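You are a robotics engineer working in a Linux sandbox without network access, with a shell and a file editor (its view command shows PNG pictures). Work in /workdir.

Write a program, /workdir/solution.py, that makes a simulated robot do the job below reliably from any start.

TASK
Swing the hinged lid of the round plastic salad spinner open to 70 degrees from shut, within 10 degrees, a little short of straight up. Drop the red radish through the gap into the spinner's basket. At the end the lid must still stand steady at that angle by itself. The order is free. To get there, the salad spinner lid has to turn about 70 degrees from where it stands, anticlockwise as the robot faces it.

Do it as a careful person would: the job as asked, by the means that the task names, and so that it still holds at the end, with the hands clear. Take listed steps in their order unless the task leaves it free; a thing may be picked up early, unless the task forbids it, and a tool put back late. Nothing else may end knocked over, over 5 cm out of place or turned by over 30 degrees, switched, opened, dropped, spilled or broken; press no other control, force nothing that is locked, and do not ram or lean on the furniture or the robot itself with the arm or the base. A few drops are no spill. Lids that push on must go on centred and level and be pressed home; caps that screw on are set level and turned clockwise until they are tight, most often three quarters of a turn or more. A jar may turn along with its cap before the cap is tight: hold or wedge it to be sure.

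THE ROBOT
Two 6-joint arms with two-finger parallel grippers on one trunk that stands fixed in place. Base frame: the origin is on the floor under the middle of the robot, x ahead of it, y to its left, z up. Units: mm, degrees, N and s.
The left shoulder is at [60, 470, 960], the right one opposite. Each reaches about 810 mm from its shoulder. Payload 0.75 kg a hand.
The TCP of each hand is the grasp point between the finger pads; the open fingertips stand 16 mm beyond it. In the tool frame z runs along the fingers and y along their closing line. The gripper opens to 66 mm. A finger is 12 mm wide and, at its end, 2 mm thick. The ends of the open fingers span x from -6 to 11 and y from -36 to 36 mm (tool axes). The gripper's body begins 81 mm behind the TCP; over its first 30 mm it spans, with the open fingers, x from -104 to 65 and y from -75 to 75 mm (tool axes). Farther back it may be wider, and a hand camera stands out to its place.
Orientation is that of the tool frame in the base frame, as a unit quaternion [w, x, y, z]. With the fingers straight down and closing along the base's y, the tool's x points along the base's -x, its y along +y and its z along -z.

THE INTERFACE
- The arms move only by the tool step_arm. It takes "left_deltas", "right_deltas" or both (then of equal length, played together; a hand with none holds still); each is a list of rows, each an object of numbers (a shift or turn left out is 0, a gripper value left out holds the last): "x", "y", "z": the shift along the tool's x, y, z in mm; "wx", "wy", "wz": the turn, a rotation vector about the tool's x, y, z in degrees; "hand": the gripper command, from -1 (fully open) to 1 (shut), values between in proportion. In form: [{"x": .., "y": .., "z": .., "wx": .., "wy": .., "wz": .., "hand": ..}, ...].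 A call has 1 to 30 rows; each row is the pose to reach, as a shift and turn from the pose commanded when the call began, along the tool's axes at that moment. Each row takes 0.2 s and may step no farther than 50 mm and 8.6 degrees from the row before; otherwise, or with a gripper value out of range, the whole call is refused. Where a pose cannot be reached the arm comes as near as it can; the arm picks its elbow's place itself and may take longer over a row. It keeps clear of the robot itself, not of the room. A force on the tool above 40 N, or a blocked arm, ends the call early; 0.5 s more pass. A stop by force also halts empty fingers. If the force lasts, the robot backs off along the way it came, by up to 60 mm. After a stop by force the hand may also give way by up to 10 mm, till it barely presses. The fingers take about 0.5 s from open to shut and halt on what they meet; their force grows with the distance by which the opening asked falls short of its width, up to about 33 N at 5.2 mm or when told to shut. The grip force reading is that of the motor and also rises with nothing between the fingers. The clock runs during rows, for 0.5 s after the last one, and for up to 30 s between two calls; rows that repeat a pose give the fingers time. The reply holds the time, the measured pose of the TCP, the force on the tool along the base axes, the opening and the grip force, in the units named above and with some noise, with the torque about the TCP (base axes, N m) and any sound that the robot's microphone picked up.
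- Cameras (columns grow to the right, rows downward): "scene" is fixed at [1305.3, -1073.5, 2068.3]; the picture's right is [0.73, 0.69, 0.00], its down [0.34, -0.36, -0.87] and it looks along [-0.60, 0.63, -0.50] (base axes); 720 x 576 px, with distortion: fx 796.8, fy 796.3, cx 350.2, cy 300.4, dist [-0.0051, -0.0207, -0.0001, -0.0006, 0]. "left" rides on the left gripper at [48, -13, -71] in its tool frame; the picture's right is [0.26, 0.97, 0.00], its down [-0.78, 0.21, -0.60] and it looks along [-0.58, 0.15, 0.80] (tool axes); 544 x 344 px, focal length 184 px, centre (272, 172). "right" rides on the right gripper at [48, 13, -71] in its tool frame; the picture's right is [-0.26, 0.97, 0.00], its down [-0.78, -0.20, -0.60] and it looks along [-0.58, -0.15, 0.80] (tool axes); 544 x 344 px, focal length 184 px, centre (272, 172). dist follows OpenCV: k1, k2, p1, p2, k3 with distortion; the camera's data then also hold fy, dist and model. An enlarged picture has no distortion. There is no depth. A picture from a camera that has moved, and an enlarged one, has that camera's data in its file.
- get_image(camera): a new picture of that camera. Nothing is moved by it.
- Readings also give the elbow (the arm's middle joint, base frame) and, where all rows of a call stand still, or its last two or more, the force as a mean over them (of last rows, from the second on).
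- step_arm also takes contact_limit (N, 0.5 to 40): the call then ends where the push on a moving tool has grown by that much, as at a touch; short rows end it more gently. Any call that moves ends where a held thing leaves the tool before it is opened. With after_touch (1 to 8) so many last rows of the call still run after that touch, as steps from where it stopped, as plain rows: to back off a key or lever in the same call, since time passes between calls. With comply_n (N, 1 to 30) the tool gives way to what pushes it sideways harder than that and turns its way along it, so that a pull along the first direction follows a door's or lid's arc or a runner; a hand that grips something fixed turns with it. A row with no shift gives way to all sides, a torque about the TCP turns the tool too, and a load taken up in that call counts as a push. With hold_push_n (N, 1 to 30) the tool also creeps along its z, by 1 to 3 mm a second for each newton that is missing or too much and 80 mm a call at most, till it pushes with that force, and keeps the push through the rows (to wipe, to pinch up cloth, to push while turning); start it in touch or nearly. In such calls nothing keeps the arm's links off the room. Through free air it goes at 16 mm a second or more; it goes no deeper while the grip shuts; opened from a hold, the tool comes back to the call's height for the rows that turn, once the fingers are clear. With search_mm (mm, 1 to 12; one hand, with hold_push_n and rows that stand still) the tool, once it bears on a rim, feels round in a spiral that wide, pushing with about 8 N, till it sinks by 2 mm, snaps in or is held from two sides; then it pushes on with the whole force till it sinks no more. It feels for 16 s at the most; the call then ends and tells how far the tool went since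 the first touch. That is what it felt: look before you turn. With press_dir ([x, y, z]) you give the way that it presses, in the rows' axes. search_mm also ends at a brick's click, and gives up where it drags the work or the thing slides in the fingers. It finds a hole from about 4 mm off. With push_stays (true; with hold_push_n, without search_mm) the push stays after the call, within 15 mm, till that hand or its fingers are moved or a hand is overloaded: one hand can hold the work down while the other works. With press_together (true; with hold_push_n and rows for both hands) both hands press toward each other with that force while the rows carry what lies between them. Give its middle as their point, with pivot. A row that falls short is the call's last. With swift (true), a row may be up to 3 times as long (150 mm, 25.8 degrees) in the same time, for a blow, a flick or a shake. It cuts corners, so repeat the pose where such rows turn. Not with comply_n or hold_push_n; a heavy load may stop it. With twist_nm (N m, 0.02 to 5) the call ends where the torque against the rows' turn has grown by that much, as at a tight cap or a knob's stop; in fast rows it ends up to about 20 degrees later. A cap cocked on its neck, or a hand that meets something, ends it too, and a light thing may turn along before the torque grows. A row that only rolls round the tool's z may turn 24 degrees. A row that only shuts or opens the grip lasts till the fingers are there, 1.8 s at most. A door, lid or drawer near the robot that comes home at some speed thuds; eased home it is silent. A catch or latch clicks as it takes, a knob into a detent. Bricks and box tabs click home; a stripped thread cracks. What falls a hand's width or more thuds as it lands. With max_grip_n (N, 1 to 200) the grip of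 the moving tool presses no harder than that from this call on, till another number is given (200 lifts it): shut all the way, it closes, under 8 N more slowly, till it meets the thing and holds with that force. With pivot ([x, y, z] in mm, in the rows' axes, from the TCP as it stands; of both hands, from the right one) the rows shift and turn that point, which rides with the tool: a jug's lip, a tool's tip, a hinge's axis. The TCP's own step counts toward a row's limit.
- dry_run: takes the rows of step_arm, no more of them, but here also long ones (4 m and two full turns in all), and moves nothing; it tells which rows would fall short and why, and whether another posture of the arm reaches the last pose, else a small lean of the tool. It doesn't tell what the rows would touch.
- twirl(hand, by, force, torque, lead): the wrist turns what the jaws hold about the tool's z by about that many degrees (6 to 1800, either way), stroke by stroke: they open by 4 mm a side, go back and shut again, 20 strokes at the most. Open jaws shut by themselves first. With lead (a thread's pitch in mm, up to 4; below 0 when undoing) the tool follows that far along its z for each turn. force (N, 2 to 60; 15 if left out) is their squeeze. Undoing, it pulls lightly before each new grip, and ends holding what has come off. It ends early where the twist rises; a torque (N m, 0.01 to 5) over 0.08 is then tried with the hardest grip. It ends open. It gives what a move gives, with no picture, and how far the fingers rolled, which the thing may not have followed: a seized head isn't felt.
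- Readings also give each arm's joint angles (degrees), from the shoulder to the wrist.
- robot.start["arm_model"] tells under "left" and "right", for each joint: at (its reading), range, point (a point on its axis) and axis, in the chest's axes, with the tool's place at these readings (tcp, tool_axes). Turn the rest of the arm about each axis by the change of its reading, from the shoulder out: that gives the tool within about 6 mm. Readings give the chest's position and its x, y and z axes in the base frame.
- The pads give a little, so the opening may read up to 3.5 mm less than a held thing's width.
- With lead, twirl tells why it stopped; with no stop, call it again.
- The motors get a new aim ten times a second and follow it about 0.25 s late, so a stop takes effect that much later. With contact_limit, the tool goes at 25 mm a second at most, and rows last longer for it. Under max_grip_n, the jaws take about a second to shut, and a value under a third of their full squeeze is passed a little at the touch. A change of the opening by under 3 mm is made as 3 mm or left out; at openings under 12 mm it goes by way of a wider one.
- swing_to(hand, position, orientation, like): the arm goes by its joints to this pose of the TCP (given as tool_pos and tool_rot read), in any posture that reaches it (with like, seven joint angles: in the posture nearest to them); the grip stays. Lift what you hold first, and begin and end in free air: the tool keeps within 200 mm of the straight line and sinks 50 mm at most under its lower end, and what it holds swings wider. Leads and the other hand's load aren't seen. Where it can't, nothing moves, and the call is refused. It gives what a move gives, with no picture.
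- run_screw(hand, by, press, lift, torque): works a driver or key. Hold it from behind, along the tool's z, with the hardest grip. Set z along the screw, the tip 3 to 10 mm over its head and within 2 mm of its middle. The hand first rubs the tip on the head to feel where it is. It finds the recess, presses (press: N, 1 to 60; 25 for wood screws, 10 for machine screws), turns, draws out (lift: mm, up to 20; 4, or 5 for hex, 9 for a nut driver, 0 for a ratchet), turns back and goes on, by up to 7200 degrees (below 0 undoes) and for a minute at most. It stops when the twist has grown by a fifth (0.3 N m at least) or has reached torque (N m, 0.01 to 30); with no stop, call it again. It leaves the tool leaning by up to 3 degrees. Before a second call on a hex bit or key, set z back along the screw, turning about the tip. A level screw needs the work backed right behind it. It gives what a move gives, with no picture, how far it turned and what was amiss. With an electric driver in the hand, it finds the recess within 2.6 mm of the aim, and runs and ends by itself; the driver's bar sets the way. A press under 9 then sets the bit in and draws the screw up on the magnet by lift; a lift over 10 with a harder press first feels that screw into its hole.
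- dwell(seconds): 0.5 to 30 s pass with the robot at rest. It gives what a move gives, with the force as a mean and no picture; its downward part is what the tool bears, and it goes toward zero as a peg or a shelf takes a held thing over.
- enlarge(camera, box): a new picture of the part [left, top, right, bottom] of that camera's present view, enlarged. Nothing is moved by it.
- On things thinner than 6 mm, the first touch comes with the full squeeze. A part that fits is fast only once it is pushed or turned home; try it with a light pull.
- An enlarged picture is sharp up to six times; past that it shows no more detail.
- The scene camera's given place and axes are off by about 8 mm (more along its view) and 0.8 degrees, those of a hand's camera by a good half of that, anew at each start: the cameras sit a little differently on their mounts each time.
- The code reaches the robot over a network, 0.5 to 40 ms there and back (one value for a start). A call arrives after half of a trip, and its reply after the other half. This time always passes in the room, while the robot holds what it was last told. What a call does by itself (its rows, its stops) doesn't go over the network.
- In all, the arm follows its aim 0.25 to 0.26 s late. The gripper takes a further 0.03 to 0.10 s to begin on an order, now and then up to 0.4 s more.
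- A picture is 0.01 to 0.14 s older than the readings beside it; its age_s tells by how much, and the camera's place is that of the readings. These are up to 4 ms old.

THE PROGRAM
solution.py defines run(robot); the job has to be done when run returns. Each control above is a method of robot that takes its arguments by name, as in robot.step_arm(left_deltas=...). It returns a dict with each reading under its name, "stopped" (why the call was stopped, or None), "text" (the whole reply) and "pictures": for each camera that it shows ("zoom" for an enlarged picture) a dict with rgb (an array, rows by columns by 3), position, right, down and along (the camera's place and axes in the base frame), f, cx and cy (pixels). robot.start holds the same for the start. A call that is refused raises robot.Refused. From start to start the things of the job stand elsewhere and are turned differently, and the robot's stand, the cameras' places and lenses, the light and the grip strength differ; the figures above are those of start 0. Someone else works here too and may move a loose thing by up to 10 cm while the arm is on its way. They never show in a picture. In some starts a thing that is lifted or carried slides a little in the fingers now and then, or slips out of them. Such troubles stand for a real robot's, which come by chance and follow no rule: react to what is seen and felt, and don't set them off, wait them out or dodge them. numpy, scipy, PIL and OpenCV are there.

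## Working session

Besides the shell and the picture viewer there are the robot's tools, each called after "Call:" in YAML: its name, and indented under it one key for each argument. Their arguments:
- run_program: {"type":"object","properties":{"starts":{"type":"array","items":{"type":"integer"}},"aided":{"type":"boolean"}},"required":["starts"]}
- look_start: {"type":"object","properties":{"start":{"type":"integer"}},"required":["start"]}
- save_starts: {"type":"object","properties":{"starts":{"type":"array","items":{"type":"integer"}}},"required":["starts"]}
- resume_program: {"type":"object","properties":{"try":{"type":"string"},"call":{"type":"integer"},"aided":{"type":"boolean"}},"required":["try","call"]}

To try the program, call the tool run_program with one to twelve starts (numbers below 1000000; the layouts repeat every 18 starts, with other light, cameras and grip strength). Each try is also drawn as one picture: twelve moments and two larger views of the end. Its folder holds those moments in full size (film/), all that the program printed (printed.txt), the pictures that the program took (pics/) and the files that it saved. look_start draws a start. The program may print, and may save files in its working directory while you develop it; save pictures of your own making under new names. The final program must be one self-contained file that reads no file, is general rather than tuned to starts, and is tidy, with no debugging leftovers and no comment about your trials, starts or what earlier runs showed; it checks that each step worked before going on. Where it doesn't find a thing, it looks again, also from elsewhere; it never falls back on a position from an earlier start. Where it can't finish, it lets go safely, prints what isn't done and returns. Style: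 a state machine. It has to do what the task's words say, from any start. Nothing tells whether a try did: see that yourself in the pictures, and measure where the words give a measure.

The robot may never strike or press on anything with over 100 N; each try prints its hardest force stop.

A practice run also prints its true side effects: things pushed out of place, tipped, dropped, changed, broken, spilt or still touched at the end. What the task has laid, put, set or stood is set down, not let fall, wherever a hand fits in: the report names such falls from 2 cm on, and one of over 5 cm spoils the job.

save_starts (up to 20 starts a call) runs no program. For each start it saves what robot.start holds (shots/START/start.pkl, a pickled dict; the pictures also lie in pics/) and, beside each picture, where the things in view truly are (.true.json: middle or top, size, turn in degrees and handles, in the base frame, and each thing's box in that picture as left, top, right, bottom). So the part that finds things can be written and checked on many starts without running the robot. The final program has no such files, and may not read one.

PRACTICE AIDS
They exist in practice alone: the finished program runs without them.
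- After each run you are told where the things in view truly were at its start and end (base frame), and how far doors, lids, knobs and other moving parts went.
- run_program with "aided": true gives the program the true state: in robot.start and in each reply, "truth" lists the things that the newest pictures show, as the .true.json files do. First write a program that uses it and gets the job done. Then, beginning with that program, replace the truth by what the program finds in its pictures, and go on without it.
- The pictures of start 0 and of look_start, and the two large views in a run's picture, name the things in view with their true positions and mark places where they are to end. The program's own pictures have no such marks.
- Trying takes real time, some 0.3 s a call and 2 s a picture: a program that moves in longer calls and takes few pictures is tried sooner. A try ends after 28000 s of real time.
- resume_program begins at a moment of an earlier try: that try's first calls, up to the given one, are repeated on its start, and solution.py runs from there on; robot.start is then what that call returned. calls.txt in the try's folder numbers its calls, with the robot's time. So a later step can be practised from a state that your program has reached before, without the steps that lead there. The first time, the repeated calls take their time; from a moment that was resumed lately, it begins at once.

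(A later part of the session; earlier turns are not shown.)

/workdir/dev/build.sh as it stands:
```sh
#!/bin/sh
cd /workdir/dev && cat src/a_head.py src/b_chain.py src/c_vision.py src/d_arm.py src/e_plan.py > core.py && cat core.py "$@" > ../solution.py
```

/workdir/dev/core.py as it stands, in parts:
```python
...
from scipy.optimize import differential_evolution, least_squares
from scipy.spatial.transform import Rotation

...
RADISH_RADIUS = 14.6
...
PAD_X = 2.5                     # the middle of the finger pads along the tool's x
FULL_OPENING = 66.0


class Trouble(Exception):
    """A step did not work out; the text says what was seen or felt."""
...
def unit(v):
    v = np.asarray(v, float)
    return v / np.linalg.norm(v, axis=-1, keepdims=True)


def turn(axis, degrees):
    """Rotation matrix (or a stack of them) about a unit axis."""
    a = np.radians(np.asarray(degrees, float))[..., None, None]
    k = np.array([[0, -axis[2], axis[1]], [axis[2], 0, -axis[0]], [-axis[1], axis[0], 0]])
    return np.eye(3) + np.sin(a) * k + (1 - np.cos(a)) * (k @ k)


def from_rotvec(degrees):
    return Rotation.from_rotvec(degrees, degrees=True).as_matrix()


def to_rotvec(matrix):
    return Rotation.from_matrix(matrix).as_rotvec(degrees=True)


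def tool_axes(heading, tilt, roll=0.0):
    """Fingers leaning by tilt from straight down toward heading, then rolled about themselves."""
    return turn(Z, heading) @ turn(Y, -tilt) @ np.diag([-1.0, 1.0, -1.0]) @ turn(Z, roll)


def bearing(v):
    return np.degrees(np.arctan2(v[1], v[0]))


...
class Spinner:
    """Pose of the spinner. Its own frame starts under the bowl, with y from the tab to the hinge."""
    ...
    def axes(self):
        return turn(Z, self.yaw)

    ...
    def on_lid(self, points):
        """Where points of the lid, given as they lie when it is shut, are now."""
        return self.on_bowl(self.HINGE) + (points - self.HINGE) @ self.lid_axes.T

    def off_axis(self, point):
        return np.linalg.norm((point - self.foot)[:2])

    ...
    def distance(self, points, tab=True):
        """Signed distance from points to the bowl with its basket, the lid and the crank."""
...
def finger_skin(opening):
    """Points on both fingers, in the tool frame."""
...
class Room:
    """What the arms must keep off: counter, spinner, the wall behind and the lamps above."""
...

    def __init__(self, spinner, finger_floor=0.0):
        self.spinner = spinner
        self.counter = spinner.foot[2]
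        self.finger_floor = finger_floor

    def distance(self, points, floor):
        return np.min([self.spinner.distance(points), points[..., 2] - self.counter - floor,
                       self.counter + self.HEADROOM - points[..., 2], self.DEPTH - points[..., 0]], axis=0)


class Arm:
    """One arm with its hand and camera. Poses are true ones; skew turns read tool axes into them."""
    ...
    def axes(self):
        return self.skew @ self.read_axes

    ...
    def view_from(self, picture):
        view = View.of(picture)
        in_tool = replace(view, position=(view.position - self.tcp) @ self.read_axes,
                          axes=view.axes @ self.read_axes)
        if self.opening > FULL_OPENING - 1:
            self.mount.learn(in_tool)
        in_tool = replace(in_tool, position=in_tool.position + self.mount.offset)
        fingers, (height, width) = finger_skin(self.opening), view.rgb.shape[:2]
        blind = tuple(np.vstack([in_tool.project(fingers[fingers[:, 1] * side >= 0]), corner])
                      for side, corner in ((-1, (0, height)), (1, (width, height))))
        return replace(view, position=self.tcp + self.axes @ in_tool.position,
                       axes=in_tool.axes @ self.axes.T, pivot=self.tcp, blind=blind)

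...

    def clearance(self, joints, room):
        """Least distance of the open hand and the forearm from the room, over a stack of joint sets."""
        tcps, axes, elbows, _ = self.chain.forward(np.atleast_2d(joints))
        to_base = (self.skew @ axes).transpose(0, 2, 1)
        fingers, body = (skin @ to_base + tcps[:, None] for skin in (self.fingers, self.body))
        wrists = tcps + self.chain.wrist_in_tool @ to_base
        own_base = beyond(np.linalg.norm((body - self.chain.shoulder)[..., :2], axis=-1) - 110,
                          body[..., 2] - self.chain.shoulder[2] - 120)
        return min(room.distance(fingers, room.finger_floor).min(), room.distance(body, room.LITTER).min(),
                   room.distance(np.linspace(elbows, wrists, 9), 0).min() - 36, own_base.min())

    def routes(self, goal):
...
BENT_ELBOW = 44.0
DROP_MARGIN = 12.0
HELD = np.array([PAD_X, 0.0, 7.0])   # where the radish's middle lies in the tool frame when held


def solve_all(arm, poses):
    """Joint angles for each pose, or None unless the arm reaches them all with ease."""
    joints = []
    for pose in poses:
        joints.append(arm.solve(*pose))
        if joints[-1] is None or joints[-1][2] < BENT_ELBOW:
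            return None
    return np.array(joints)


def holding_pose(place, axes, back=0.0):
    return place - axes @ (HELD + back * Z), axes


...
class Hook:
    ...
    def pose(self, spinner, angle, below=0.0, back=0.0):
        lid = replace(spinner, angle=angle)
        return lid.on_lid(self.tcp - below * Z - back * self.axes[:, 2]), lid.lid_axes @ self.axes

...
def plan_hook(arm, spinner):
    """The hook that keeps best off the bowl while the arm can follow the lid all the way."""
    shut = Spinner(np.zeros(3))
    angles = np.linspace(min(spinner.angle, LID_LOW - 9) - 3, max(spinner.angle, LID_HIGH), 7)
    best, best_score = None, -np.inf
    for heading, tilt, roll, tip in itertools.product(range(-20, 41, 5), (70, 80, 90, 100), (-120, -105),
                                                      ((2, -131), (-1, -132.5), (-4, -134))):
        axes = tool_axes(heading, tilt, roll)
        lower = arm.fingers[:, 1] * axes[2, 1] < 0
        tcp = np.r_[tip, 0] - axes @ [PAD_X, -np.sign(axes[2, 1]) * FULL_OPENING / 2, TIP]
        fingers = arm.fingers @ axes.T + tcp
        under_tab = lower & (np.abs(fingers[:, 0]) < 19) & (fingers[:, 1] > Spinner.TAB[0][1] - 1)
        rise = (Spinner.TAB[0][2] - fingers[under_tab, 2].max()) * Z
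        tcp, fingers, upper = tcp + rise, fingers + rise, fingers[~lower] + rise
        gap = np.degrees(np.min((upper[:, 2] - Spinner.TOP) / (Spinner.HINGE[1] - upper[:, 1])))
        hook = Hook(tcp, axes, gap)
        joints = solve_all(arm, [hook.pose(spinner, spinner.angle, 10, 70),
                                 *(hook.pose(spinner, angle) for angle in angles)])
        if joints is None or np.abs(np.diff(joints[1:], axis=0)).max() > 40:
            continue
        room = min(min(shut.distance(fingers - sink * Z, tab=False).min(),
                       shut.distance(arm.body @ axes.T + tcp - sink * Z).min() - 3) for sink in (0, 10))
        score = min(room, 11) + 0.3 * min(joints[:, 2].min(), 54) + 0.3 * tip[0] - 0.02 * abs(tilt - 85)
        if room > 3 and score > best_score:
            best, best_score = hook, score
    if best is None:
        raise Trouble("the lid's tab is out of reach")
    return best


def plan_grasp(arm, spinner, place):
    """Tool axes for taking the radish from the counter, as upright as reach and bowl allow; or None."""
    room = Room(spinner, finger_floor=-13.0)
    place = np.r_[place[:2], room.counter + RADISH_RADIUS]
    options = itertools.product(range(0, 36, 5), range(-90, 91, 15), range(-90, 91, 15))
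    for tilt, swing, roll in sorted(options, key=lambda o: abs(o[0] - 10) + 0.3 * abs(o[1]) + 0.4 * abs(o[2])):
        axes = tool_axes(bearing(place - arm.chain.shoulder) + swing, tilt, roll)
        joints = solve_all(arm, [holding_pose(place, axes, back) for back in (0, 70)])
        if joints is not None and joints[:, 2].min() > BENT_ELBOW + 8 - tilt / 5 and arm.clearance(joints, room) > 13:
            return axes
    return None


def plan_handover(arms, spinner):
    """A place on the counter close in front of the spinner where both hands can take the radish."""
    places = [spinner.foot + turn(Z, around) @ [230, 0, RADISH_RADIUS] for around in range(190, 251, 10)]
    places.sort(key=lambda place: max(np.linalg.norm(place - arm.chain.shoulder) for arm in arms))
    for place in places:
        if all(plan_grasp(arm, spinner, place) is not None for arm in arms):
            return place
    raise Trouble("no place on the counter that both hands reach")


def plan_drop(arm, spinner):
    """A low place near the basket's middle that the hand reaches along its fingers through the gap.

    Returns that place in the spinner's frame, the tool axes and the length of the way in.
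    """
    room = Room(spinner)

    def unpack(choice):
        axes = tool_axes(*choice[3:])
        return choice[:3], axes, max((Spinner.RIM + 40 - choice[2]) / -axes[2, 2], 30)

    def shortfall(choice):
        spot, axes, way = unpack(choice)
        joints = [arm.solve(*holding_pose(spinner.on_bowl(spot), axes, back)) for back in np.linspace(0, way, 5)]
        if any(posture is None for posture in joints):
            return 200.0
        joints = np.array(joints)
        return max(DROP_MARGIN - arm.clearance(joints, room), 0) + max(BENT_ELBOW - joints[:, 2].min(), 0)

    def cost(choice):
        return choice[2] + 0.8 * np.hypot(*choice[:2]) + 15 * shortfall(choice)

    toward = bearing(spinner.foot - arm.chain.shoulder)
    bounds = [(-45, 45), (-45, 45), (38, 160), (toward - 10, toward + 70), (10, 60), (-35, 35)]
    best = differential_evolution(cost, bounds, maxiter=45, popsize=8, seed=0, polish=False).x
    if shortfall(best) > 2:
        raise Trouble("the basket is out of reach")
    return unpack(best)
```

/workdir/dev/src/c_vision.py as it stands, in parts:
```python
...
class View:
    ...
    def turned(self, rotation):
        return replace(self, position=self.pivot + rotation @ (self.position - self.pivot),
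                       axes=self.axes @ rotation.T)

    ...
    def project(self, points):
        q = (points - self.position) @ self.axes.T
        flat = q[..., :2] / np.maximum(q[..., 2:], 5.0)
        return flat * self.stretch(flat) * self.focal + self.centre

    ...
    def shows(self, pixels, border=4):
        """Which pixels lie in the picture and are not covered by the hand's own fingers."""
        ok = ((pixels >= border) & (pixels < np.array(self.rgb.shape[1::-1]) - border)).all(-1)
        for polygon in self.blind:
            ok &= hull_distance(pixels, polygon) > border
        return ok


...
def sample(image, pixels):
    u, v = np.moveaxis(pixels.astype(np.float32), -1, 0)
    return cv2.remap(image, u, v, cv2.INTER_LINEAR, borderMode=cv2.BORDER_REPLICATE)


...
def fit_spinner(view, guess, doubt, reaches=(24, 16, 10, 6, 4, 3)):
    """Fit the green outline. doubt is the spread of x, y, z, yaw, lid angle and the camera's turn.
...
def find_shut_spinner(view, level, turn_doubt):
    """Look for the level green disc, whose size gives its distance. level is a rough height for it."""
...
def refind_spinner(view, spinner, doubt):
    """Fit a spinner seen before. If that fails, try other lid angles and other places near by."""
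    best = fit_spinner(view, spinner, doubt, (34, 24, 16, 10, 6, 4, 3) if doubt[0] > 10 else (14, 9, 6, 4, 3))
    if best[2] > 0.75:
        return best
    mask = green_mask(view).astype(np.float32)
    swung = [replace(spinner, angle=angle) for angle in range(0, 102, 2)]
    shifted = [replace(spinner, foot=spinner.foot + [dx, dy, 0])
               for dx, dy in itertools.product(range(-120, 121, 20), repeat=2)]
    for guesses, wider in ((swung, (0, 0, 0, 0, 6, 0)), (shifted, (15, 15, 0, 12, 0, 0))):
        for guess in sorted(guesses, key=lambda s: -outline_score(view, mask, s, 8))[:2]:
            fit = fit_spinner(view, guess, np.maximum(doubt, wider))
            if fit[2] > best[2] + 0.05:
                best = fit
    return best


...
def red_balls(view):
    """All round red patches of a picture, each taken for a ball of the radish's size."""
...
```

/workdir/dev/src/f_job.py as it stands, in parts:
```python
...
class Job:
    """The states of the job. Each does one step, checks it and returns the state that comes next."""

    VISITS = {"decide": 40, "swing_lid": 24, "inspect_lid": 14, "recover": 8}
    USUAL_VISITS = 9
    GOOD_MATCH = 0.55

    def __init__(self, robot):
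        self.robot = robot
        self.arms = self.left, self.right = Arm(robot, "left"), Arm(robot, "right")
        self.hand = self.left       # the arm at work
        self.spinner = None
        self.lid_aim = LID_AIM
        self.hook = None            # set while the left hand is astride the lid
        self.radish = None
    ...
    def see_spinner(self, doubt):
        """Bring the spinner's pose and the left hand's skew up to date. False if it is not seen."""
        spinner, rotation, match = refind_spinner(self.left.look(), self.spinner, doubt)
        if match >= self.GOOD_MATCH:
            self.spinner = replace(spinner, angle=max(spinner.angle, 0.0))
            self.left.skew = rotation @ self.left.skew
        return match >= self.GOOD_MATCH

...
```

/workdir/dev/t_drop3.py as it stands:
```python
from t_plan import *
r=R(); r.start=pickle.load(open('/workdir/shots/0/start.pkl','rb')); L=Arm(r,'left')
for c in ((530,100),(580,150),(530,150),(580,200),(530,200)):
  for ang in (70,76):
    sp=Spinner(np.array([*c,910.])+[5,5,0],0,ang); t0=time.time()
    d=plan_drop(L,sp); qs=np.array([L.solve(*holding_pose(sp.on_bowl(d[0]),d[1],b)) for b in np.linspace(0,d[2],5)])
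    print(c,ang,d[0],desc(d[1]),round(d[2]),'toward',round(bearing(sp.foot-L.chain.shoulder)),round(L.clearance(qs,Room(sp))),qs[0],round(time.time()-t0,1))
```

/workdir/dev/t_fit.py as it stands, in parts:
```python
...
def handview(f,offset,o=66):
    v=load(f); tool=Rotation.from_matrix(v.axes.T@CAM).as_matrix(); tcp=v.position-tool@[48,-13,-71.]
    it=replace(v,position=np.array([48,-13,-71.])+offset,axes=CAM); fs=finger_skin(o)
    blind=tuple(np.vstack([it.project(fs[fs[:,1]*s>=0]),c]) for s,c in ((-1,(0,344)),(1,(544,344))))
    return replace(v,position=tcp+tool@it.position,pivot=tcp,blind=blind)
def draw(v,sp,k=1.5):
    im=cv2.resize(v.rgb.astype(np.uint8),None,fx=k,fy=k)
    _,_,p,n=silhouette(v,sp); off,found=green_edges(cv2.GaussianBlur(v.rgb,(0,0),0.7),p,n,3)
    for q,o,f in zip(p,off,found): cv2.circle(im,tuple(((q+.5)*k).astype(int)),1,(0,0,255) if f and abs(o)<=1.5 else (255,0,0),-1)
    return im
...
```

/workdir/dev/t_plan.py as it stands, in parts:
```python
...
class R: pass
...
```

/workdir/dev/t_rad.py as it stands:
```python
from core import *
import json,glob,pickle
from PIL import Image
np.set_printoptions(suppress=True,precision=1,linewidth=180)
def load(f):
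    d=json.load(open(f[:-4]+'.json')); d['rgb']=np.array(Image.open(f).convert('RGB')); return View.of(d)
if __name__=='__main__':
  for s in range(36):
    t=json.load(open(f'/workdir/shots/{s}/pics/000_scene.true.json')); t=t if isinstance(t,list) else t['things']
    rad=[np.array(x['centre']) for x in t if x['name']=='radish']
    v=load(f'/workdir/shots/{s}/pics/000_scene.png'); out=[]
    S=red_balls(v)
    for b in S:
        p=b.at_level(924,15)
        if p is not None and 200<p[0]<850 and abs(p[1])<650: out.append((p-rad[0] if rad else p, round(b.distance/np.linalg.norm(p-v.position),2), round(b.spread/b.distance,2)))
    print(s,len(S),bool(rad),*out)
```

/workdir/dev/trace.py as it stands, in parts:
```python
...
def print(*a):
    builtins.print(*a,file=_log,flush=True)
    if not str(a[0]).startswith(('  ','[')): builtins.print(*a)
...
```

View /workdir/v/a.png

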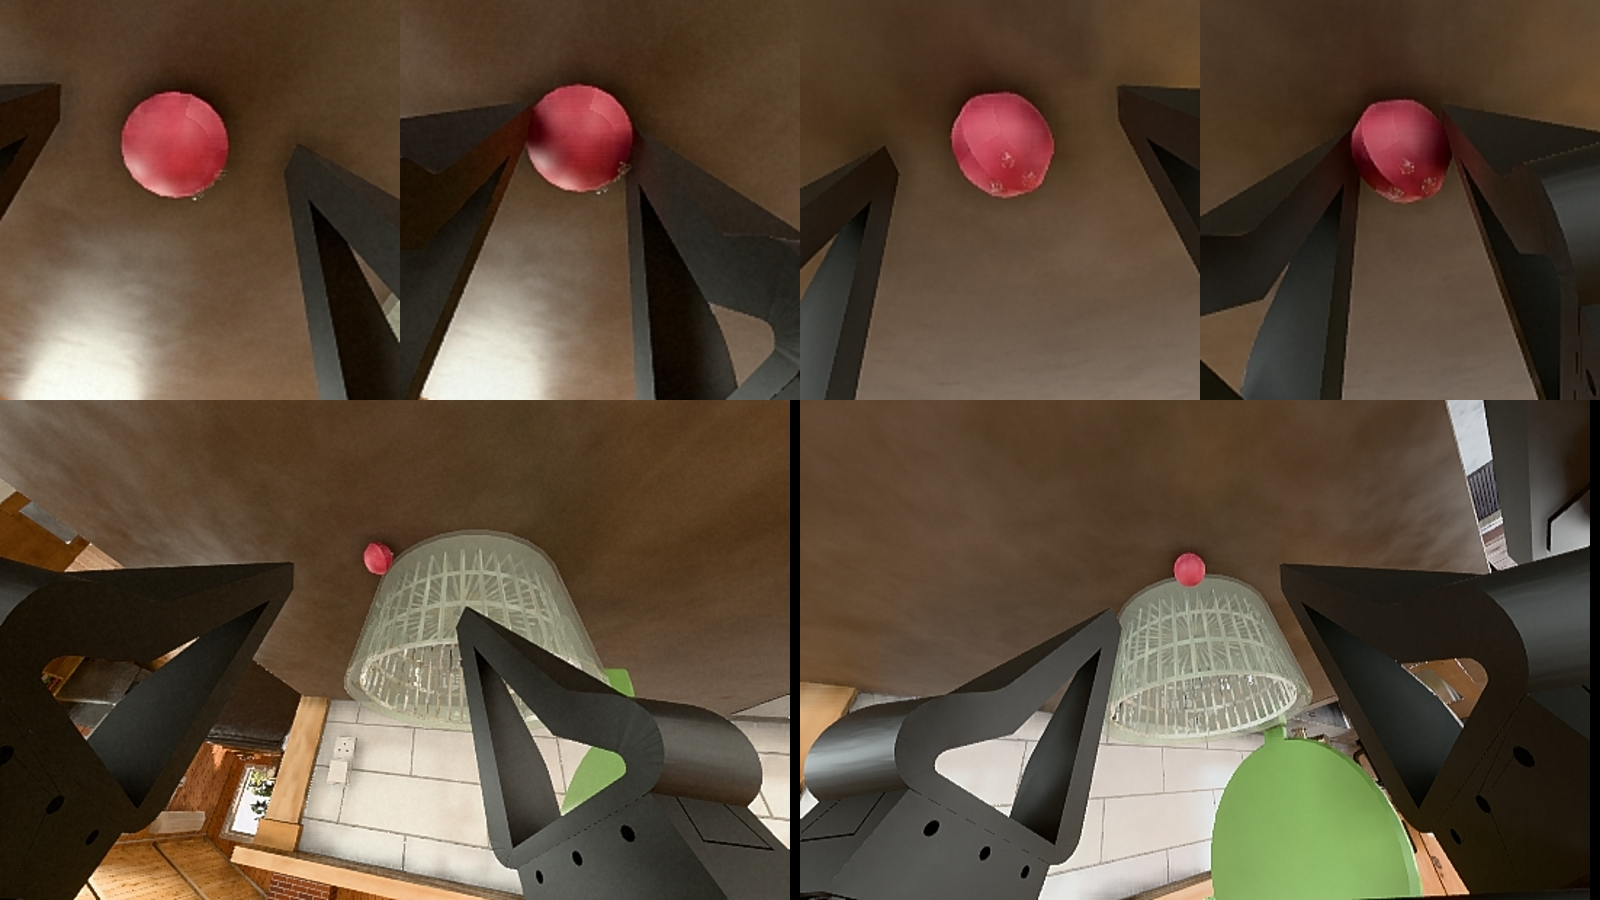

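```bash
cd /workdir/runs && head -22 014_start52/trace.txt | grep -v "^\[" | cut -c1-100; for d in 014_start*; do echo -n "${d#014_start}:"; grep -m1 -o "yaw [-0-9.]*" $d/trace.txt | tr '\n' ' '; done; cd ../dev; cat > t_scene2.py <<'E'
from t_fit import *
v=load('/workdir/runs/014_start52/pics/001_scene.png')
f=find_shut_spinner(v,1040,0.3); print(f)
im=draw(v.turned(f[1]),f[0],5); c=(v.project(f[0].on_lid(136*Z))*5).astype(int)
a=im[max(c[1]-250,0):c[1]+250,max(c[0]-400,0):c[0]+400]
h=handview('/workdir/runs/014_start52/pics/003_left.png',[-0.3,6.6,-8.2]); ims=[]
for d in (1,4):
    g=refind_spinner(h,f[0],(25,25,25,d,0.01,4)); print(g[0],to_rotvec(g[1]),g[2])
b=draw(h.turned(g[1]),g[0])
im=Image.new('RGB',(1620,520)); im.paste(Image.fromarray(a),(0,0)); im.paste(Image.fromarray(b),(804,0)); im.save('/workdir/v/a.png')
E
python t_scene2.py
```

```text
    mount [-0.3  6.4 -8.7]
    mount [  0.4  -0.3 -10.8]
    lid [529.6  95.8 914.1] yaw -0.3 ang -0.4 turn [-1.4  2.   1.1] m 0.94
    lid [524.1  91.  913.9] yaw -0.3 ang -0.7 turn [-2.3  1.1 -0.7] m 0.81
    lid [521.  100.4 912.9] yaw -4.6 ang -0.0 turn [ 1.2 -2.2  1. ] m 0.83
    lid [520.6  97.1 912.3] yaw -4.9 ang -0.2 turn [-0.1  0.1  2.2] m 0.81
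    lid [521.8  97.9 910.4] yaw -4.8 ang 0.5 turn [ 3.1 -2.4 -0.3] m 0.81
    lid [521.6  94.6 912.1] yaw -4.8 ang 19.1 turn [-2.8  4.6 -1.7] m 0.75
    lid [521.9  92.6 913.9] yaw -4.7 ang 37.6 turn [ 0.2 -0.4 -3.2] m 0.95
    lid [521.8  92.7 913.8] yaw -4.7 ang 56.9 turn [-0.2 -1.  -1.6] m 0.96
    lid [521.1  92.9 913. ] yaw -4.7 ang 72.9 turn [-0.2 -1.  -0.5] m 0.92
    lid [521.2  93.  912.8] yaw -4.7 ang 73.0 turn [-0.   0.2 -0.1] m 0.91
    lid [528.1  82.4 917.3] yaw -4.7 ang 72.4 turn [ 1.9 -0.2  0.2] m 0.88
38:yaw 0.2 39:yaw -0.3 42:yaw -0.5 43:yaw -0.1 44:yaw -0.1 45:yaw 0.2 48:yaw -0.4 49:yaw 0.3 50:yaw -0.0 51:yaw -0.4 52:yaw -0.3 53:yaw -0.0 (Spinner(foot=array([524.8,  93.3, 898.2]), yaw=np.float64(-0.16936240701535296), angle=np.float64(-0.00015541035032880075)), array([[ 1., -0.,  0.],
       [ 0.,  1.,  0.],
       [-0., -0.,  1.]]), 0.9550561797752809)
Spinner(foot=array([530.4,  95.4, 913.9]), yaw=np.float64(-0.2584952346725039), angle=np.float64(-0.00016859207689057346)) [-1.8  1.9  1.2] 0.9397590361445783
Spinner(foot=array([528.9,  94.4, 912.5]), yaw=np.float64(-0.9024373313961057), angle=np.float64(-0.00018719814494122538)) [-1.6  2.3  0.6] 0.9404761904761905
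```

View /workdir/v/a.png

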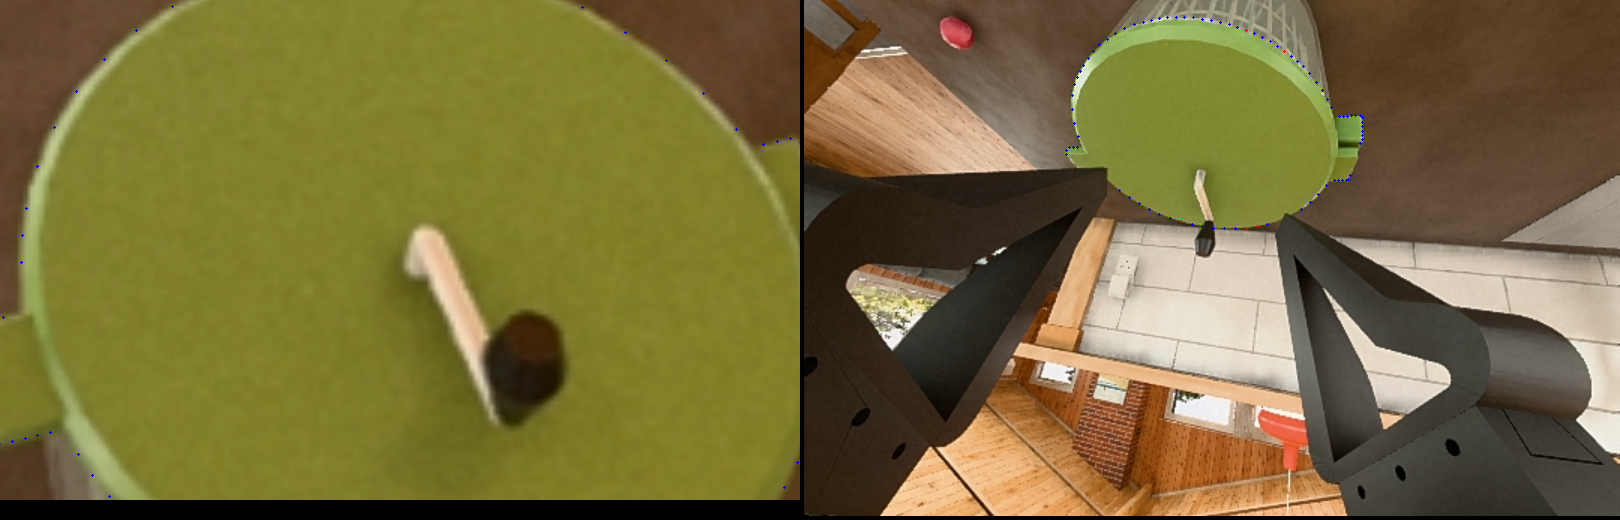

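```bash
cd /workdir/dev; cat > t_fit2.py <<'E'
from t_fit import *
ims=[]; sk=from_rotvec([-2.3,1.1,-0.7])@from_rotvec([-1.4,2,1.1]); sp=Spinner(np.array([524.1,91,913.9]),-0.3,0)
for n,ang in (('007',0),('010',0),('017',0),('020',19)):
    v=handview(f'/workdir/runs/014_start52/pics/{n}_left.png',[-0.3,6.5,-8.4]).turned(sk)
    f=fit_spinner(v,replace(sp,angle=ang),(5,5,5,.7,1,2),(14,9,6,4,3)); print(f[0],to_rotvec(f[1]),f[2]); ims.append(draw(v.turned(f[1]),f[0],2.5)[130:700,330:1130])
Image.fromarray(np.vstack([np.hstack(ims[:2]),np.hstack(ims[2:])])).save('/workdir/v/a.png')
E
python t_fit2.py
```

```text
Spinner(foot=array([521.6,  90.7, 912.7]), yaw=np.float64(-0.43702270604241483), angle=np.float64(-0.38421820742917573)) [-0.3 -0.1  0.3] 0.7708333333333334
Spinner(foot=array([523.6,  91.6, 913.2]), yaw=np.float64(-0.355427936389277), angle=np.float64(-0.10510873148363521)) [ 0.5 -1.5  0.2] 0.6105263157894737
Spinner(foot=array([529.9,  95.6, 911.5]), yaw=np.float64(0.023131158009079222), angle=np.float64(-0.15268778088450516)) [ 0.9 -2.3 -1.3] 0.865979381443299
Spinner(foot=array([521.9,  93. , 913. ]), yaw=np.float64(-0.5648751920827199), angle=np.float64(19.312683457340903)) [ 1.2 -1.7  1.4] 0.9595959595959596
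```

View /workdir/v/a.png

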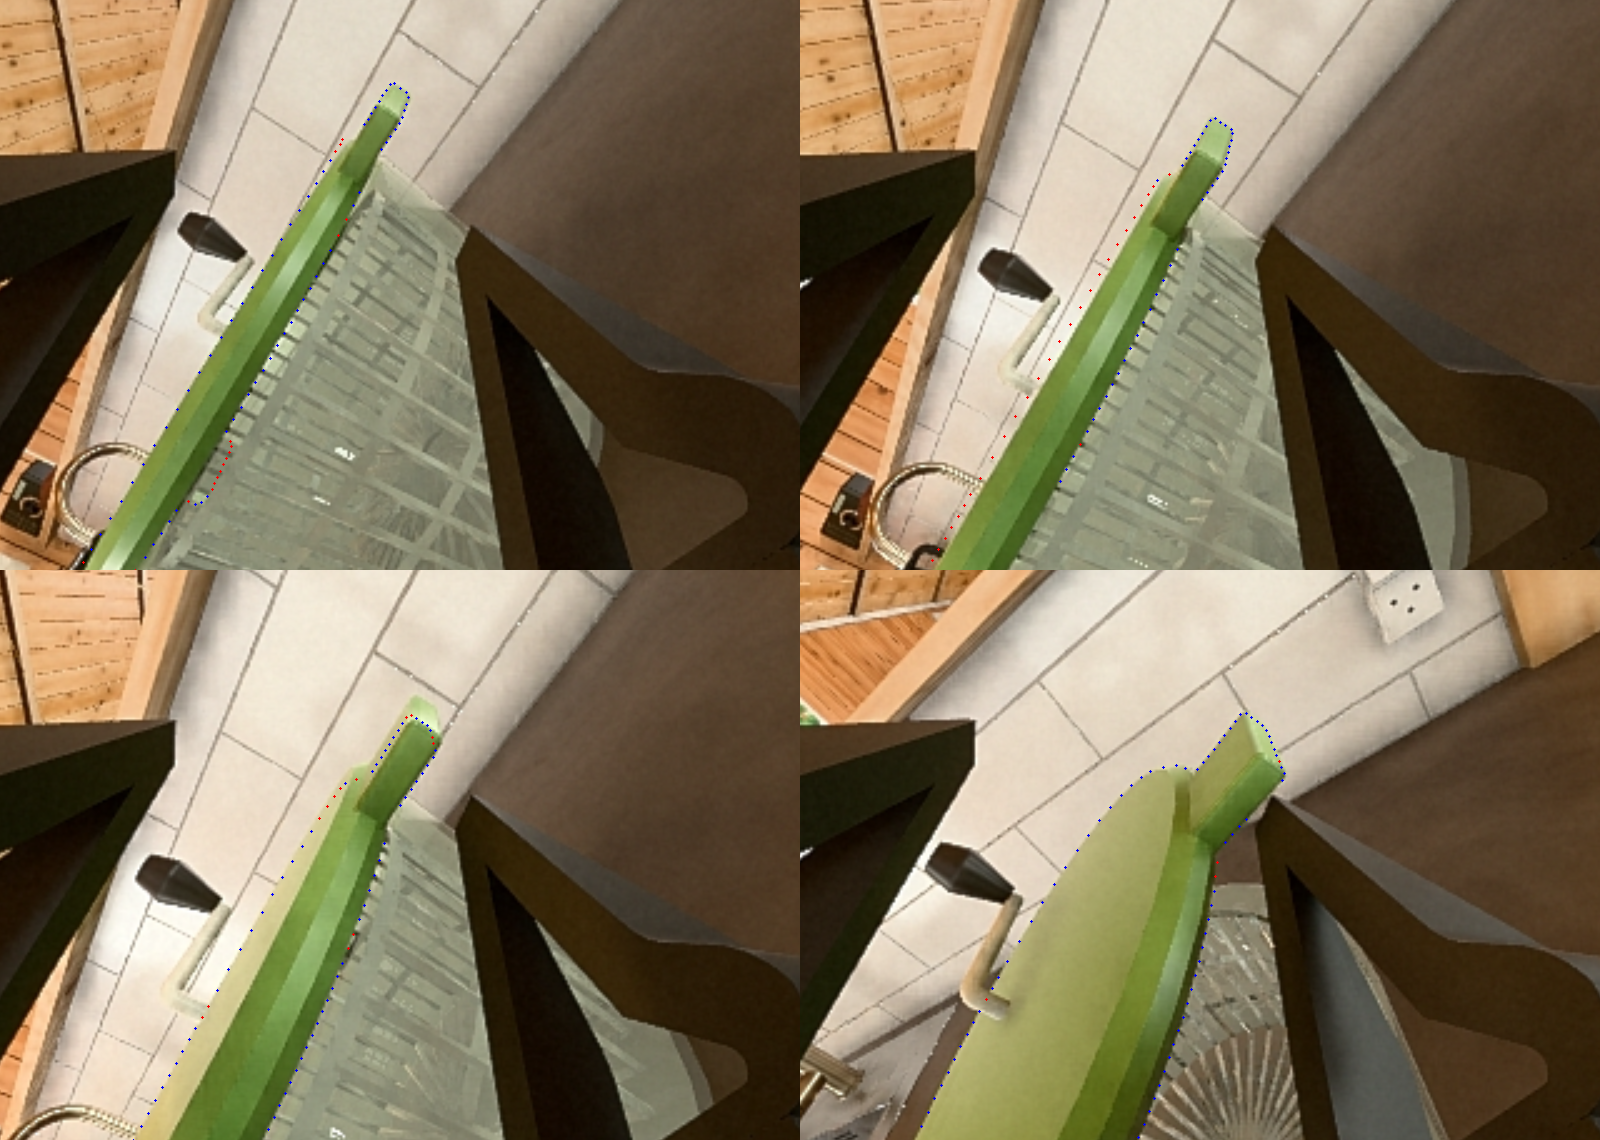

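```bash
cd /workdir/dev; cat > t_hook3.py <<'E'
from t_plan import *
import inspect,core
src=inspect.getsource(plan_hook).replace("        if room > 3 and score > best_score:","        if room > 3: ALL.append((round(score,1),heading,tilt,roll,tip[0],round(room,1),round(joints[:,2].min()),round((tcp+axes@[48,-13,-71])[2]-10-136),round((tcp+axes@[48,-13,-141])[2]-10-136)))\n        if room > 3 and score > best_score:").replace("(70, 80, 90, 100), (-120, -105)","(60,70, 80, 90, 100), (-135,-120, -105)")
exec(src)
r=R(); r.start=pickle.load(open('/workdir/shots/0/start.pkl','rb')); L=Arm(r,'left')
for c in ((524,91),(530,100),(580,150),(530,150),(580,200),(530,200)):
    ALL=[]; plan_hook(L,Spinner(np.array([*c,912.]))); ALL.sort(reverse=True)
    print(c)
    seen=set()
    for a in ALL:
        if (a[2],a[3]) not in seen and len(seen)<7: seen.add((a[2],a[3])); print('    ',*a)
E
python t_hook3.py
```

```text
(524, 91)
     18.3 5 100 -120 -4 5.9 46 22 10
     18.3 5 90 -120 -4 6.0 45 37 37
(530, 100)
     20.6 5 100 -105 -4 8.6 45 17 5
     19.3 5 90 -120 -4 6.0 49 37 37
     19.2 5 100 -120 -4 5.9 49 22 10
(580, 150)
     24.4 10 90 -120 -4 12.0 49 38 38
     24.3 10 100 -120 -4 11.9 49 22 10
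     23.3 5 100 -105 -4 8.6 55 17 5
     23.0 10 90 -105 -4 11.0 44 33 33
     22.9 10 80 -120 -4 12.3 44 51 63
     18.1 5 80 -105 -4 4.8 49 47 59
     17.8 10 80 -135 -4 4.4 49 51 63
(530, 150)
     26.8 10 80 -120 -1 11.0 58 50 62
     26.1 15 90 -120 -1 10.7 53 37 37
     25.9 10 90 -105 -4 11.0 58 33 33
     25.8 10 80 -105 -4 11.0 54 47 59
     25.7 15 100 -120 -1 10.4 53 22 10
     25.7 10 100 -105 -4 11.0 58 17 5
     24.5 10 70 -120 -4 10.4 52 63 87
(580, 200)
     26.8 15 80 -120 -1 11.2 57 50 62
     26.5 15 90 -120 -1 10.7 59 37 37
     26.0 15 100 -120 -1 10.4 60 22 10
     25.9 15 90 -105 -4 11.4 56 33 33
     25.9 10 80 -105 -4 11.0 60 47 59
     25.7 15 100 -105 -4 11.4 57 17 5
     25.4 15 70 -120 -1 11.4 50 61 85
(530, 200)
     27.0 20 70 -120 2 10.5 56 61 85
     26.8 20 80 -120 -1 11.3 61 50 62
     26.7 25 90 -120 -1 10.9 54 38 38
     26.2 25 100 -120 -1 10.6 55 22 10
     25.9 25 80 -135 -4 12.0 56 52 64
     25.9 20 90 -105 -4 11.6 59 33 33
     25.9 20 80 -105 -1 10.1 57 47 59
```

```bash
cd /workdir/dev; cat > t_hub.py <<'E'
from t_fit import *
from scipy.signal import fftconvolve
def find_hub(view, spinner):
    """Where the spokes of the basket's floor meet, and how clearly they do so (0 to 1)."""
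    steps = np.arange(-170.0, 171.0)
    floor = spinner.foot + np.stack(np.broadcast_arrays(steps, steps[:, None], Spinner.FLOOR), axis=-1)
    pixels = view.project(floor)
    top_view = cv2.GaussianBlur(sample(view.rgb.mean(2), pixels), (0, 0), 1.0)
    slope = cv2.Sobel(top_view, cv2.CV_32F, 1, 0) + 1j * cv2.Sobel(top_view, cv2.CV_32F, 0, 1)
    grain = slope ** 2 / (np.abs(slope) ** 2 + 100) * view.shows(pixels)
    around = (steps + 1j * steps[:, None])[95:-95, 95:-95]
    star = -np.exp(-2j * np.angle(around)) * (np.abs(np.abs(around) - 45) < 30)
    score = fftconvolve(grain, star, mode="same").real / np.abs(star).sum()
    best = np.unravel_index(score.argmax(), score.shape)
    return floor[best], score[best], top_view, score
ims=[]
import re,time
for d in sorted(glob.glob('/workdir/runs/01[134]_start*')):
    s=int(d.split('start')[1]); t=json.load(open(f'/workdir/shots/{s%18}/pics/000_scene.true.json'))['things'][0]['centre']
    sp=Spinner(np.array([t[0],t[1],910.]),0,73); out=[]
    for f in sorted(glob.glob(d+'/pics/*_left.png')):
        v=handview(f,[0,0,0],27)
        if sp.off_axis(v.pivot)<110 and v.pivot[2]<1120 and any(np.linalg.norm(b.place-v.pivot)<30 for b in red_balls(v)):
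            t0=time.time(); p,sc,tv,S=find_hub(v,sp); 
            far=np.hypot(*(np.mgrid[-170:171,-170:171]-(p-sp.foot)[1::-1,None,None]))>30
            out.append(f'{(p-sp.foot)[:2].round()} {sc:.2f}/{S[far].max():.2f}')
            im=cv2.cvtColor(tv.astype(np.uint8),cv2.COLOR_GRAY2RGB); cv2.circle(im,tuple(((p-sp.foot)[:2]+170).astype(int)),4,(255,0,0),-1)
            if len(out)==1: ims.append(im[40:-41,40:-41])
    print(d[-11:],*out[:3])
print(time.time()-t0)
ims=ims[:18]
Image.fromarray(np.vstack([np.hstack(ims[i:i+6]) for i in range(0,len(ims)-5,6)])).save('/workdir/v/a.png')
E
python t_hub.py
```

```text
/011_start0 [-4. -1.] 0.22/0.12
011_start16 [14.  6.] 0.34/0.18
/013_start0 [-3. -2.] 0.51/0.27
/013_start1 [-8.  4.] 0.47/0.24
013_start10 [ 2. -7.] 0.47/0.26
013_start11 [ 4. -5.] 0.52/0.27
/013_start4 [ 0. 12.] 0.49/0.23
/013_start5 [ 15. -11.] 0.49/0.27
014_start38 [16. 12.] 0.48/0.28
014_start39 [ 3. -2.] 0.58/0.29
014_start42 [-7.  7.] 0.43/0.21
014_start43 [ 7. -3.] 0.64/0.33
014_start44 [1. 1.] 0.56/0.29
014_start45 [1. 0.] 0.47/0.24
014_start48 [13.  3.] 0.60/0.32 [9. 4.] 0.61/0.33 [10.  3.] 0.61/0.32
014_start49 [ 8. 15.] 0.55/0.27
014_start50 [ 1. -2.] 0.45/0.22
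014_start51 [13. -4.] 0.56/0.28
014_start52
014_start53 [ 4. 12.] 0.49/0.25
0.09934616088867188
```

View /workdir/v/a.png

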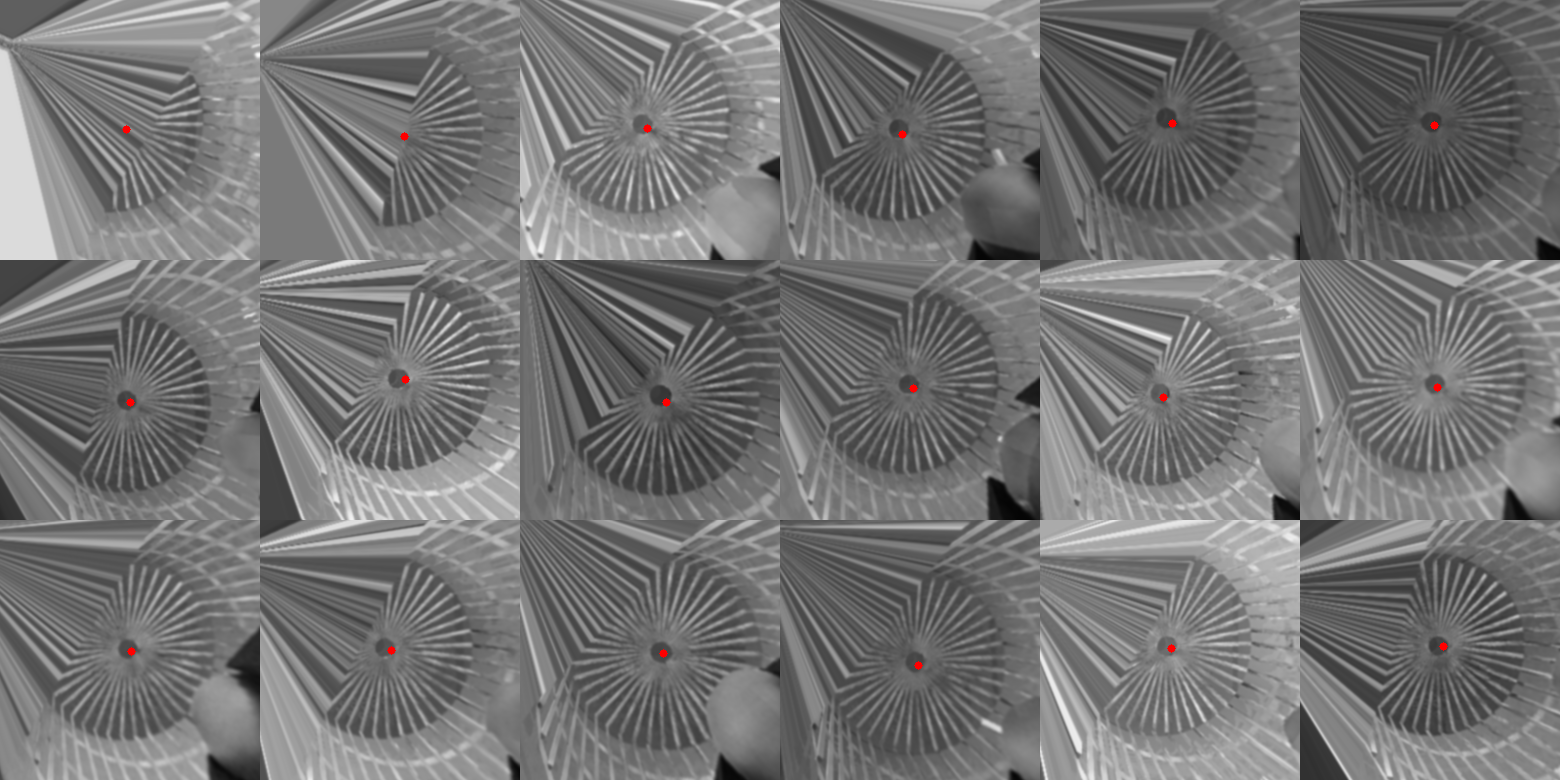

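```bash
cd /workdir/dev && python - <<'E'
def sub(path, old, new):
    s=open(path).read()
    assert s.count(old)==1, (path, old, s.count(old))
    open(path,'w').write(s.replace(old,new))
A,C,D,E,F=('src/%s.py'%n for n in ('a_head','c_vision','d_arm','e_plan','f_job'))
sub(A,'from scipy.spatial.transform','from scipy.signal import fftconvolve\nfrom scipy.spatial.transform')
sub(A,'''FULL_OPENING = 66.0
''','''FULL_OPENING = 66.0
HELD = np.array([PAD_X, 0.0, 5.0])  # where the radish's middle belongs in the tool frame
GOOD_MATCH = 0.55               # share of the lid's outline that has to be found in a picture
''')
sub(E,'''HELD = np.array([PAD_X, 0.0, 7.0])   # where the radish's middle lies in the tool frame when held
''','')
sub(F,'    GOOD_MATCH = 0.55\n','')
s=open(F).read().replace('self.GOOD_MATCH','GOOD_MATCH'); open(F,'w').write(s)
sub(C,'''    if best[2] > 0.75:
        return best
''','''    if best[2] >= GOOD_MATCH:
        return best
''')
sub(C,'''            if fit[2] > best[2] + 0.05:
                best = fit
    return best
''','''            if fit[2] > max(best[2] + 0.05, GOOD_MATCH + 0.1):
                best = fit
    return best


def find_hub(view, spinner):
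    """Where the spokes of the basket's floor meet, seen from above the basket; or None."""
    steps = np.arange(-170.0, 171.0)
    floor = spinner.foot + np.stack(np.broadcast_arrays(steps, steps[:, None], Spinner.FLOOR), axis=-1)
    pixels = view.project(floor)
    top_view = cv2.GaussianBlur(sample(view.rgb.mean(2), pixels), (0, 0), 1.0)
    slope = cv2.Sobel(top_view, cv2.CV_32F, 1, 0) + 1j * cv2.Sobel(top_view, cv2.CV_32F, 0, 1)
    weight = view.shows(pixels) * np.abs(slope) ** 2 / (np.abs(slope) ** 2 + 100)
    around = (steps + 1j * steps[:, None])[95:-95, 95:-95]
    spokes = (np.abs(around) > 12) & (np.abs(around) < 75)
    score = np.mean([fftconvolve(weight * np.exp(1j * k * np.angle(slope)),
                                 spokes * np.exp(-1j * k * np.angle(1j * around)), mode="same").real
                     for k in (2, 4, 6, 8, 10)], axis=0) / spokes.sum()
    best = np.unravel_index(score.argmax(), score.shape)
    return floor[best] if score[best] > 0.12 else None
''')
sub(D,'''        fingers, (height, width) = finger_skin(self.opening), view.rgb.shape[:2]
''','''        fingers, (height, width) = finger_skin(self.opening), view.rgb.shape[:2]
''')
sub(D,'''    def __init__(self, spinner, finger_floor=0.0):
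        self.spinner = spinner
        self.counter = spinner.foot[2]
        self.finger_floor = finger_floor
''','''    def __init__(self, spinner):
        self.spinner = spinner
        self.counter = spinner.foot[2]
''')
sub(D,'''    def distance(self, points, floor):''','''    def distance(self, points, floor=0.0):''')
sub(D,'''    def clearance(self, joints, room):
        """Least distance of the open hand and the forearm from the room, over a stack of joint sets."""
''','''    def clearances(self, joints, room):
        """Least distance from the room, over a stack of joint sets: of the open fingers, and of all else."""
''')
sub(D,'''        return min(room.distance(fingers, room.finger_floor).min(), room.distance(body, room.LITTER).min(),
                   room.distance(np.linspace(elbows, wrists, 9), 0).min() - 36, own_base.min())
''','''        forearm = room.distance(np.linspace(elbows, wrists, 9)) - 36
        return room.distance(fingers).min(), min(room.distance(body, room.LITTER).min(), forearm.min(), own_base.min())

    def clearance(self, joints, room):
        return min(self.clearances(joints, room))
''')
sub(E,'''def solve_all(arm, poses):''','''def solve_all(arm, poses, elbow=BENT_ELBOW):''')
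sub(E,'joints[-1][2] < BENT_ELBOW','joints[-1][2] < elbow')
sub(E,'''itertools.product(range(-20, 41, 5), (70, 80, 90, 100), (-120, -105),''','''itertools.product(range(-18, 40, 3), (70, 80, 90), (-120, -105),''')
sub(E,'''                                 *(hook.pose(spinner, angle) for angle in angles)])''','''                                 *(hook.pose(spinner, angle) for angle in angles)], BENT_ELBOW - 6)''')
sub(E,'''        score = min(room, 11) + 0.3 * min(joints[:, 2].min(), 54) + 0.3 * tip[0] - 0.02 * abs(tilt - 85)
''','''        elbow = joints[:, 2].min()
        score = min(room, 11) + 0.3 * min(elbow, 54) + min(elbow, BENT_ELBOW) + 0.3 * tip[0] - 0.02 * abs(tilt - 80)
''')
s=open(E).read()
a,b=s.index('def plan_grasp'),s.index('def plan_handover')
s=s[:a]+'''def plan_grasp(arm, spinner, place):
    """Tool axes for taking the radish from the counter, as upright as reach and bowl allow; or None."""
    room = Room(spinner)
    outward = np.r_[(place - spinner.foot)[:2], 0]
    place = spinner.foot + unit(outward) * max(np.linalg.norm(outward), Spinner.RADIUS + 2) + RADISH_RADIUS * Z
    options = itertools.product(range(0, 46, 5), range(-105, 106, 15), range(-90, 91, 15))
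    for tilt, swing, roll in sorted(options, key=lambda o: abs(o[0] - 10) + 0.3 * abs(o[1]) + 0.4 * abs(o[2])):
        axes = tool_axes(bearing(place - arm.chain.shoulder) + swing, tilt, roll)
        poses = [holding_pose(place, axes, back) for back in (0, 70)]
        joints = solve_all(arm, poses, BENT_ELBOW + 8 - tilt / 5)
        if joints is None:
            continue
        fingers, others = arm.clearances(joints, room)
        off_bowl = spinner.distance(arm.fingers @ axes.T + poses[0][0]).min()
        if fingers > 0 and others > 12 and off_bowl > min(0.5 * spinner.distance(place), 13):
            return axes
    return None


'''+s[b:]
open(E,'w').write(s)
sub(E,'''        return choice[2] + 0.8 * np.hypot(*choice[:2]) + 15 * shortfall(choice)
''','''        x, y, height = choice[:3]
        return np.hypot(x + 8, y) + 0.2 * height + 0.4 * max(height - 70, 0) + 15 * shortfall(choice)
''')
sub(E,'maxiter=45','maxiter=60')
E
./build.sh src/f_job.py trace.py; python t_drop3.py; python - <<'E'
import re
s=open('/workdir/dev/t_hub.py').read()
a,b=s.index('def find_hub'),s.index('ims=[]')
s=s[:a]+"import inspect\nexec(inspect.getsource(find_hub).replace('return floor[best] if score[best] > 0.12 else None','return floor[best],score[best],top_view,score'))\n"+s[b:]
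open('/workdir/dev/t_hub.py','w').write(s)
E
python t_hub.py | tr '\n' ';'
```

```text
(530, 100) 70 [ -8.  -0. 108.] h11 t34 r-4 64 toward -38 12 [ 47.  37.  49. -29.  77.  64.] 6.3
(530, 100) 76 [ -8.  -0. 100.] h2 t29 r-15 70 toward -38 13 [ 45.  36.  50. -21.  75.  64.] 6.3
(580, 150) 70 [ -9.  -0. 106.] h11 t33 r-4 66 toward -31 12 [ 39.  38.  47. -26.  74.  56.] 6.2
(580, 150) 76 [ -8.   0. 100.] h3 t29 r-10 69 toward -31 13 [ 37.  37.  47. -19.  73.  52.] 6.2
(530, 150) 70 [-8.  0. 93.] h17 t25 r-0 75 toward -34 12 [ 41.  33.  54. -21.  79.  60.] 6.9
(530, 150) 76 [-8.  0. 83.] h7 t20 r-15 83 toward -34 12 [ 39.  33.  55. -14.  78.  62.] 6.3
(580, 200) 70 [-8.  1. 94.] h15 t26 r-2 74 toward -27 12 [ 34.  35.  52. -20.  77.  52.] 6.1
(580, 200) 76 [-8. -0. 85.] h2 t21 r-17 82 toward -27 12 [ 31.  35.  53. -12.  75.  51.] 6.4
(530, 200) 70 [-8. -0. 82.] h24 t17 r8 83 toward -29 12 [ 35.  31.  59. -15.  81.  52.] 7.1
(530, 200) 76 [-7.  0. 70.] h18 t14 r-9 94 toward -29 12 [ 33.  31.  60. -11.  80.  62.] 6.9
/011_start0 [-8. -3.] 0.14/0.03;011_start16 [3. 2.] 0.21/0.03;/013_start0 [-8. -5.] 0.30/0.04;/013_start1 [-12.  -1.] 0.30/0.04;013_start10 [ -4. -12.] 0.30/0.04;013_start11 [ 1. -9.] 0.33/0.04;/013_start4 [-4. 10.] 0.32/0.03;/013_start5 [  8. -12.] 0.31/0.04;014_start38 [10.  6.] 0.30/0.05;014_start39 [-1. -6.] 0.35/0.03;014_start42 [-11.   3.] 0.27/0.04;014_start43 [ 4. -6.] 0.42/0.04;014_start44 [-3. -1.] 0.35/0.04;014_start45 [-5. -3.] 0.30/0.05;014_start48 [10.  1.] 0.38/0.04 [9. 2.] 0.39/0.04 [9. 2.] 0.39/0.04;014_start49 [ 5. 12.] 0.34/0.03;014_start50 [-4. -4.] 0.28/0.04;014_start51 [ 8. -5.] 0.36/0.04;014_start52;014_start53 [0. 8.] 0.32/0.04;0.19683527946472168;
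```

```bash
cd /workdir/dev && cat > t_cover.py <<'E'
from t_plan import *
r=R(); r.start=pickle.load(open('/workdir/shots/0/start.pkl','rb')); L=Arm(r,'left'); Rr=Arm(r,'right')
for c in ((530,100),(580,200),(530,200)):
    sp=Spinner(np.array([*c,910.]),0,73); print(c, 'around 90..360 by 15'); T=0
    for rad in (115,130,150,180,230):
        row=''
        for a in range(90,361,15):
            p=sp.foot+turn(Z,a)@[rad,0,14.6]; t0=time.time()
            row+=' '+('L' if plan_grasp(L,sp,p) is not None else 'R' if plan_grasp(Rr,sp,p) is not None else '.'); T=max(T,time.time()-t0)
        print(rad,row,flush=True)
    print(round(T,1))
E
timeout 570 python t_cover.py
```

```text
(530, 100) around 90..360 by 15
115  . . . . . L L L L R R R . . . . . . .
130  . . . . . L L L L R R R R . . . . . .
150  . . . . . L L L L L R R R . . . . . .
180  . . . . L L L L L L R R R R . . . . .
230  L L L L L L L L L L L R R R . . . . .
3.2
(580, 200) around 90..360 by 15
115  . . . . . L L L L . . . . . . . . . .
130  . . . . . L L L L L . . . . . . . . .
150  . . . . . L L L L L L . . . . . . . .
180  . . . . L L L L L L L . . . . . . . .
230  L L L L L L L L L L L L . . . . . . .
3.1
(530, 200) around 90..360 by 15
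115  . . . . . L . L L L . . . . . . . . .
130  . . . . . L L L L L . . . . . . . . .
150  . . . . L L L L L L L R . . . . . . .
180  . . . . L L L L L L L R R . . . . . .
230  L L L L L L L L L L L L R . . . . . .
3.2
```

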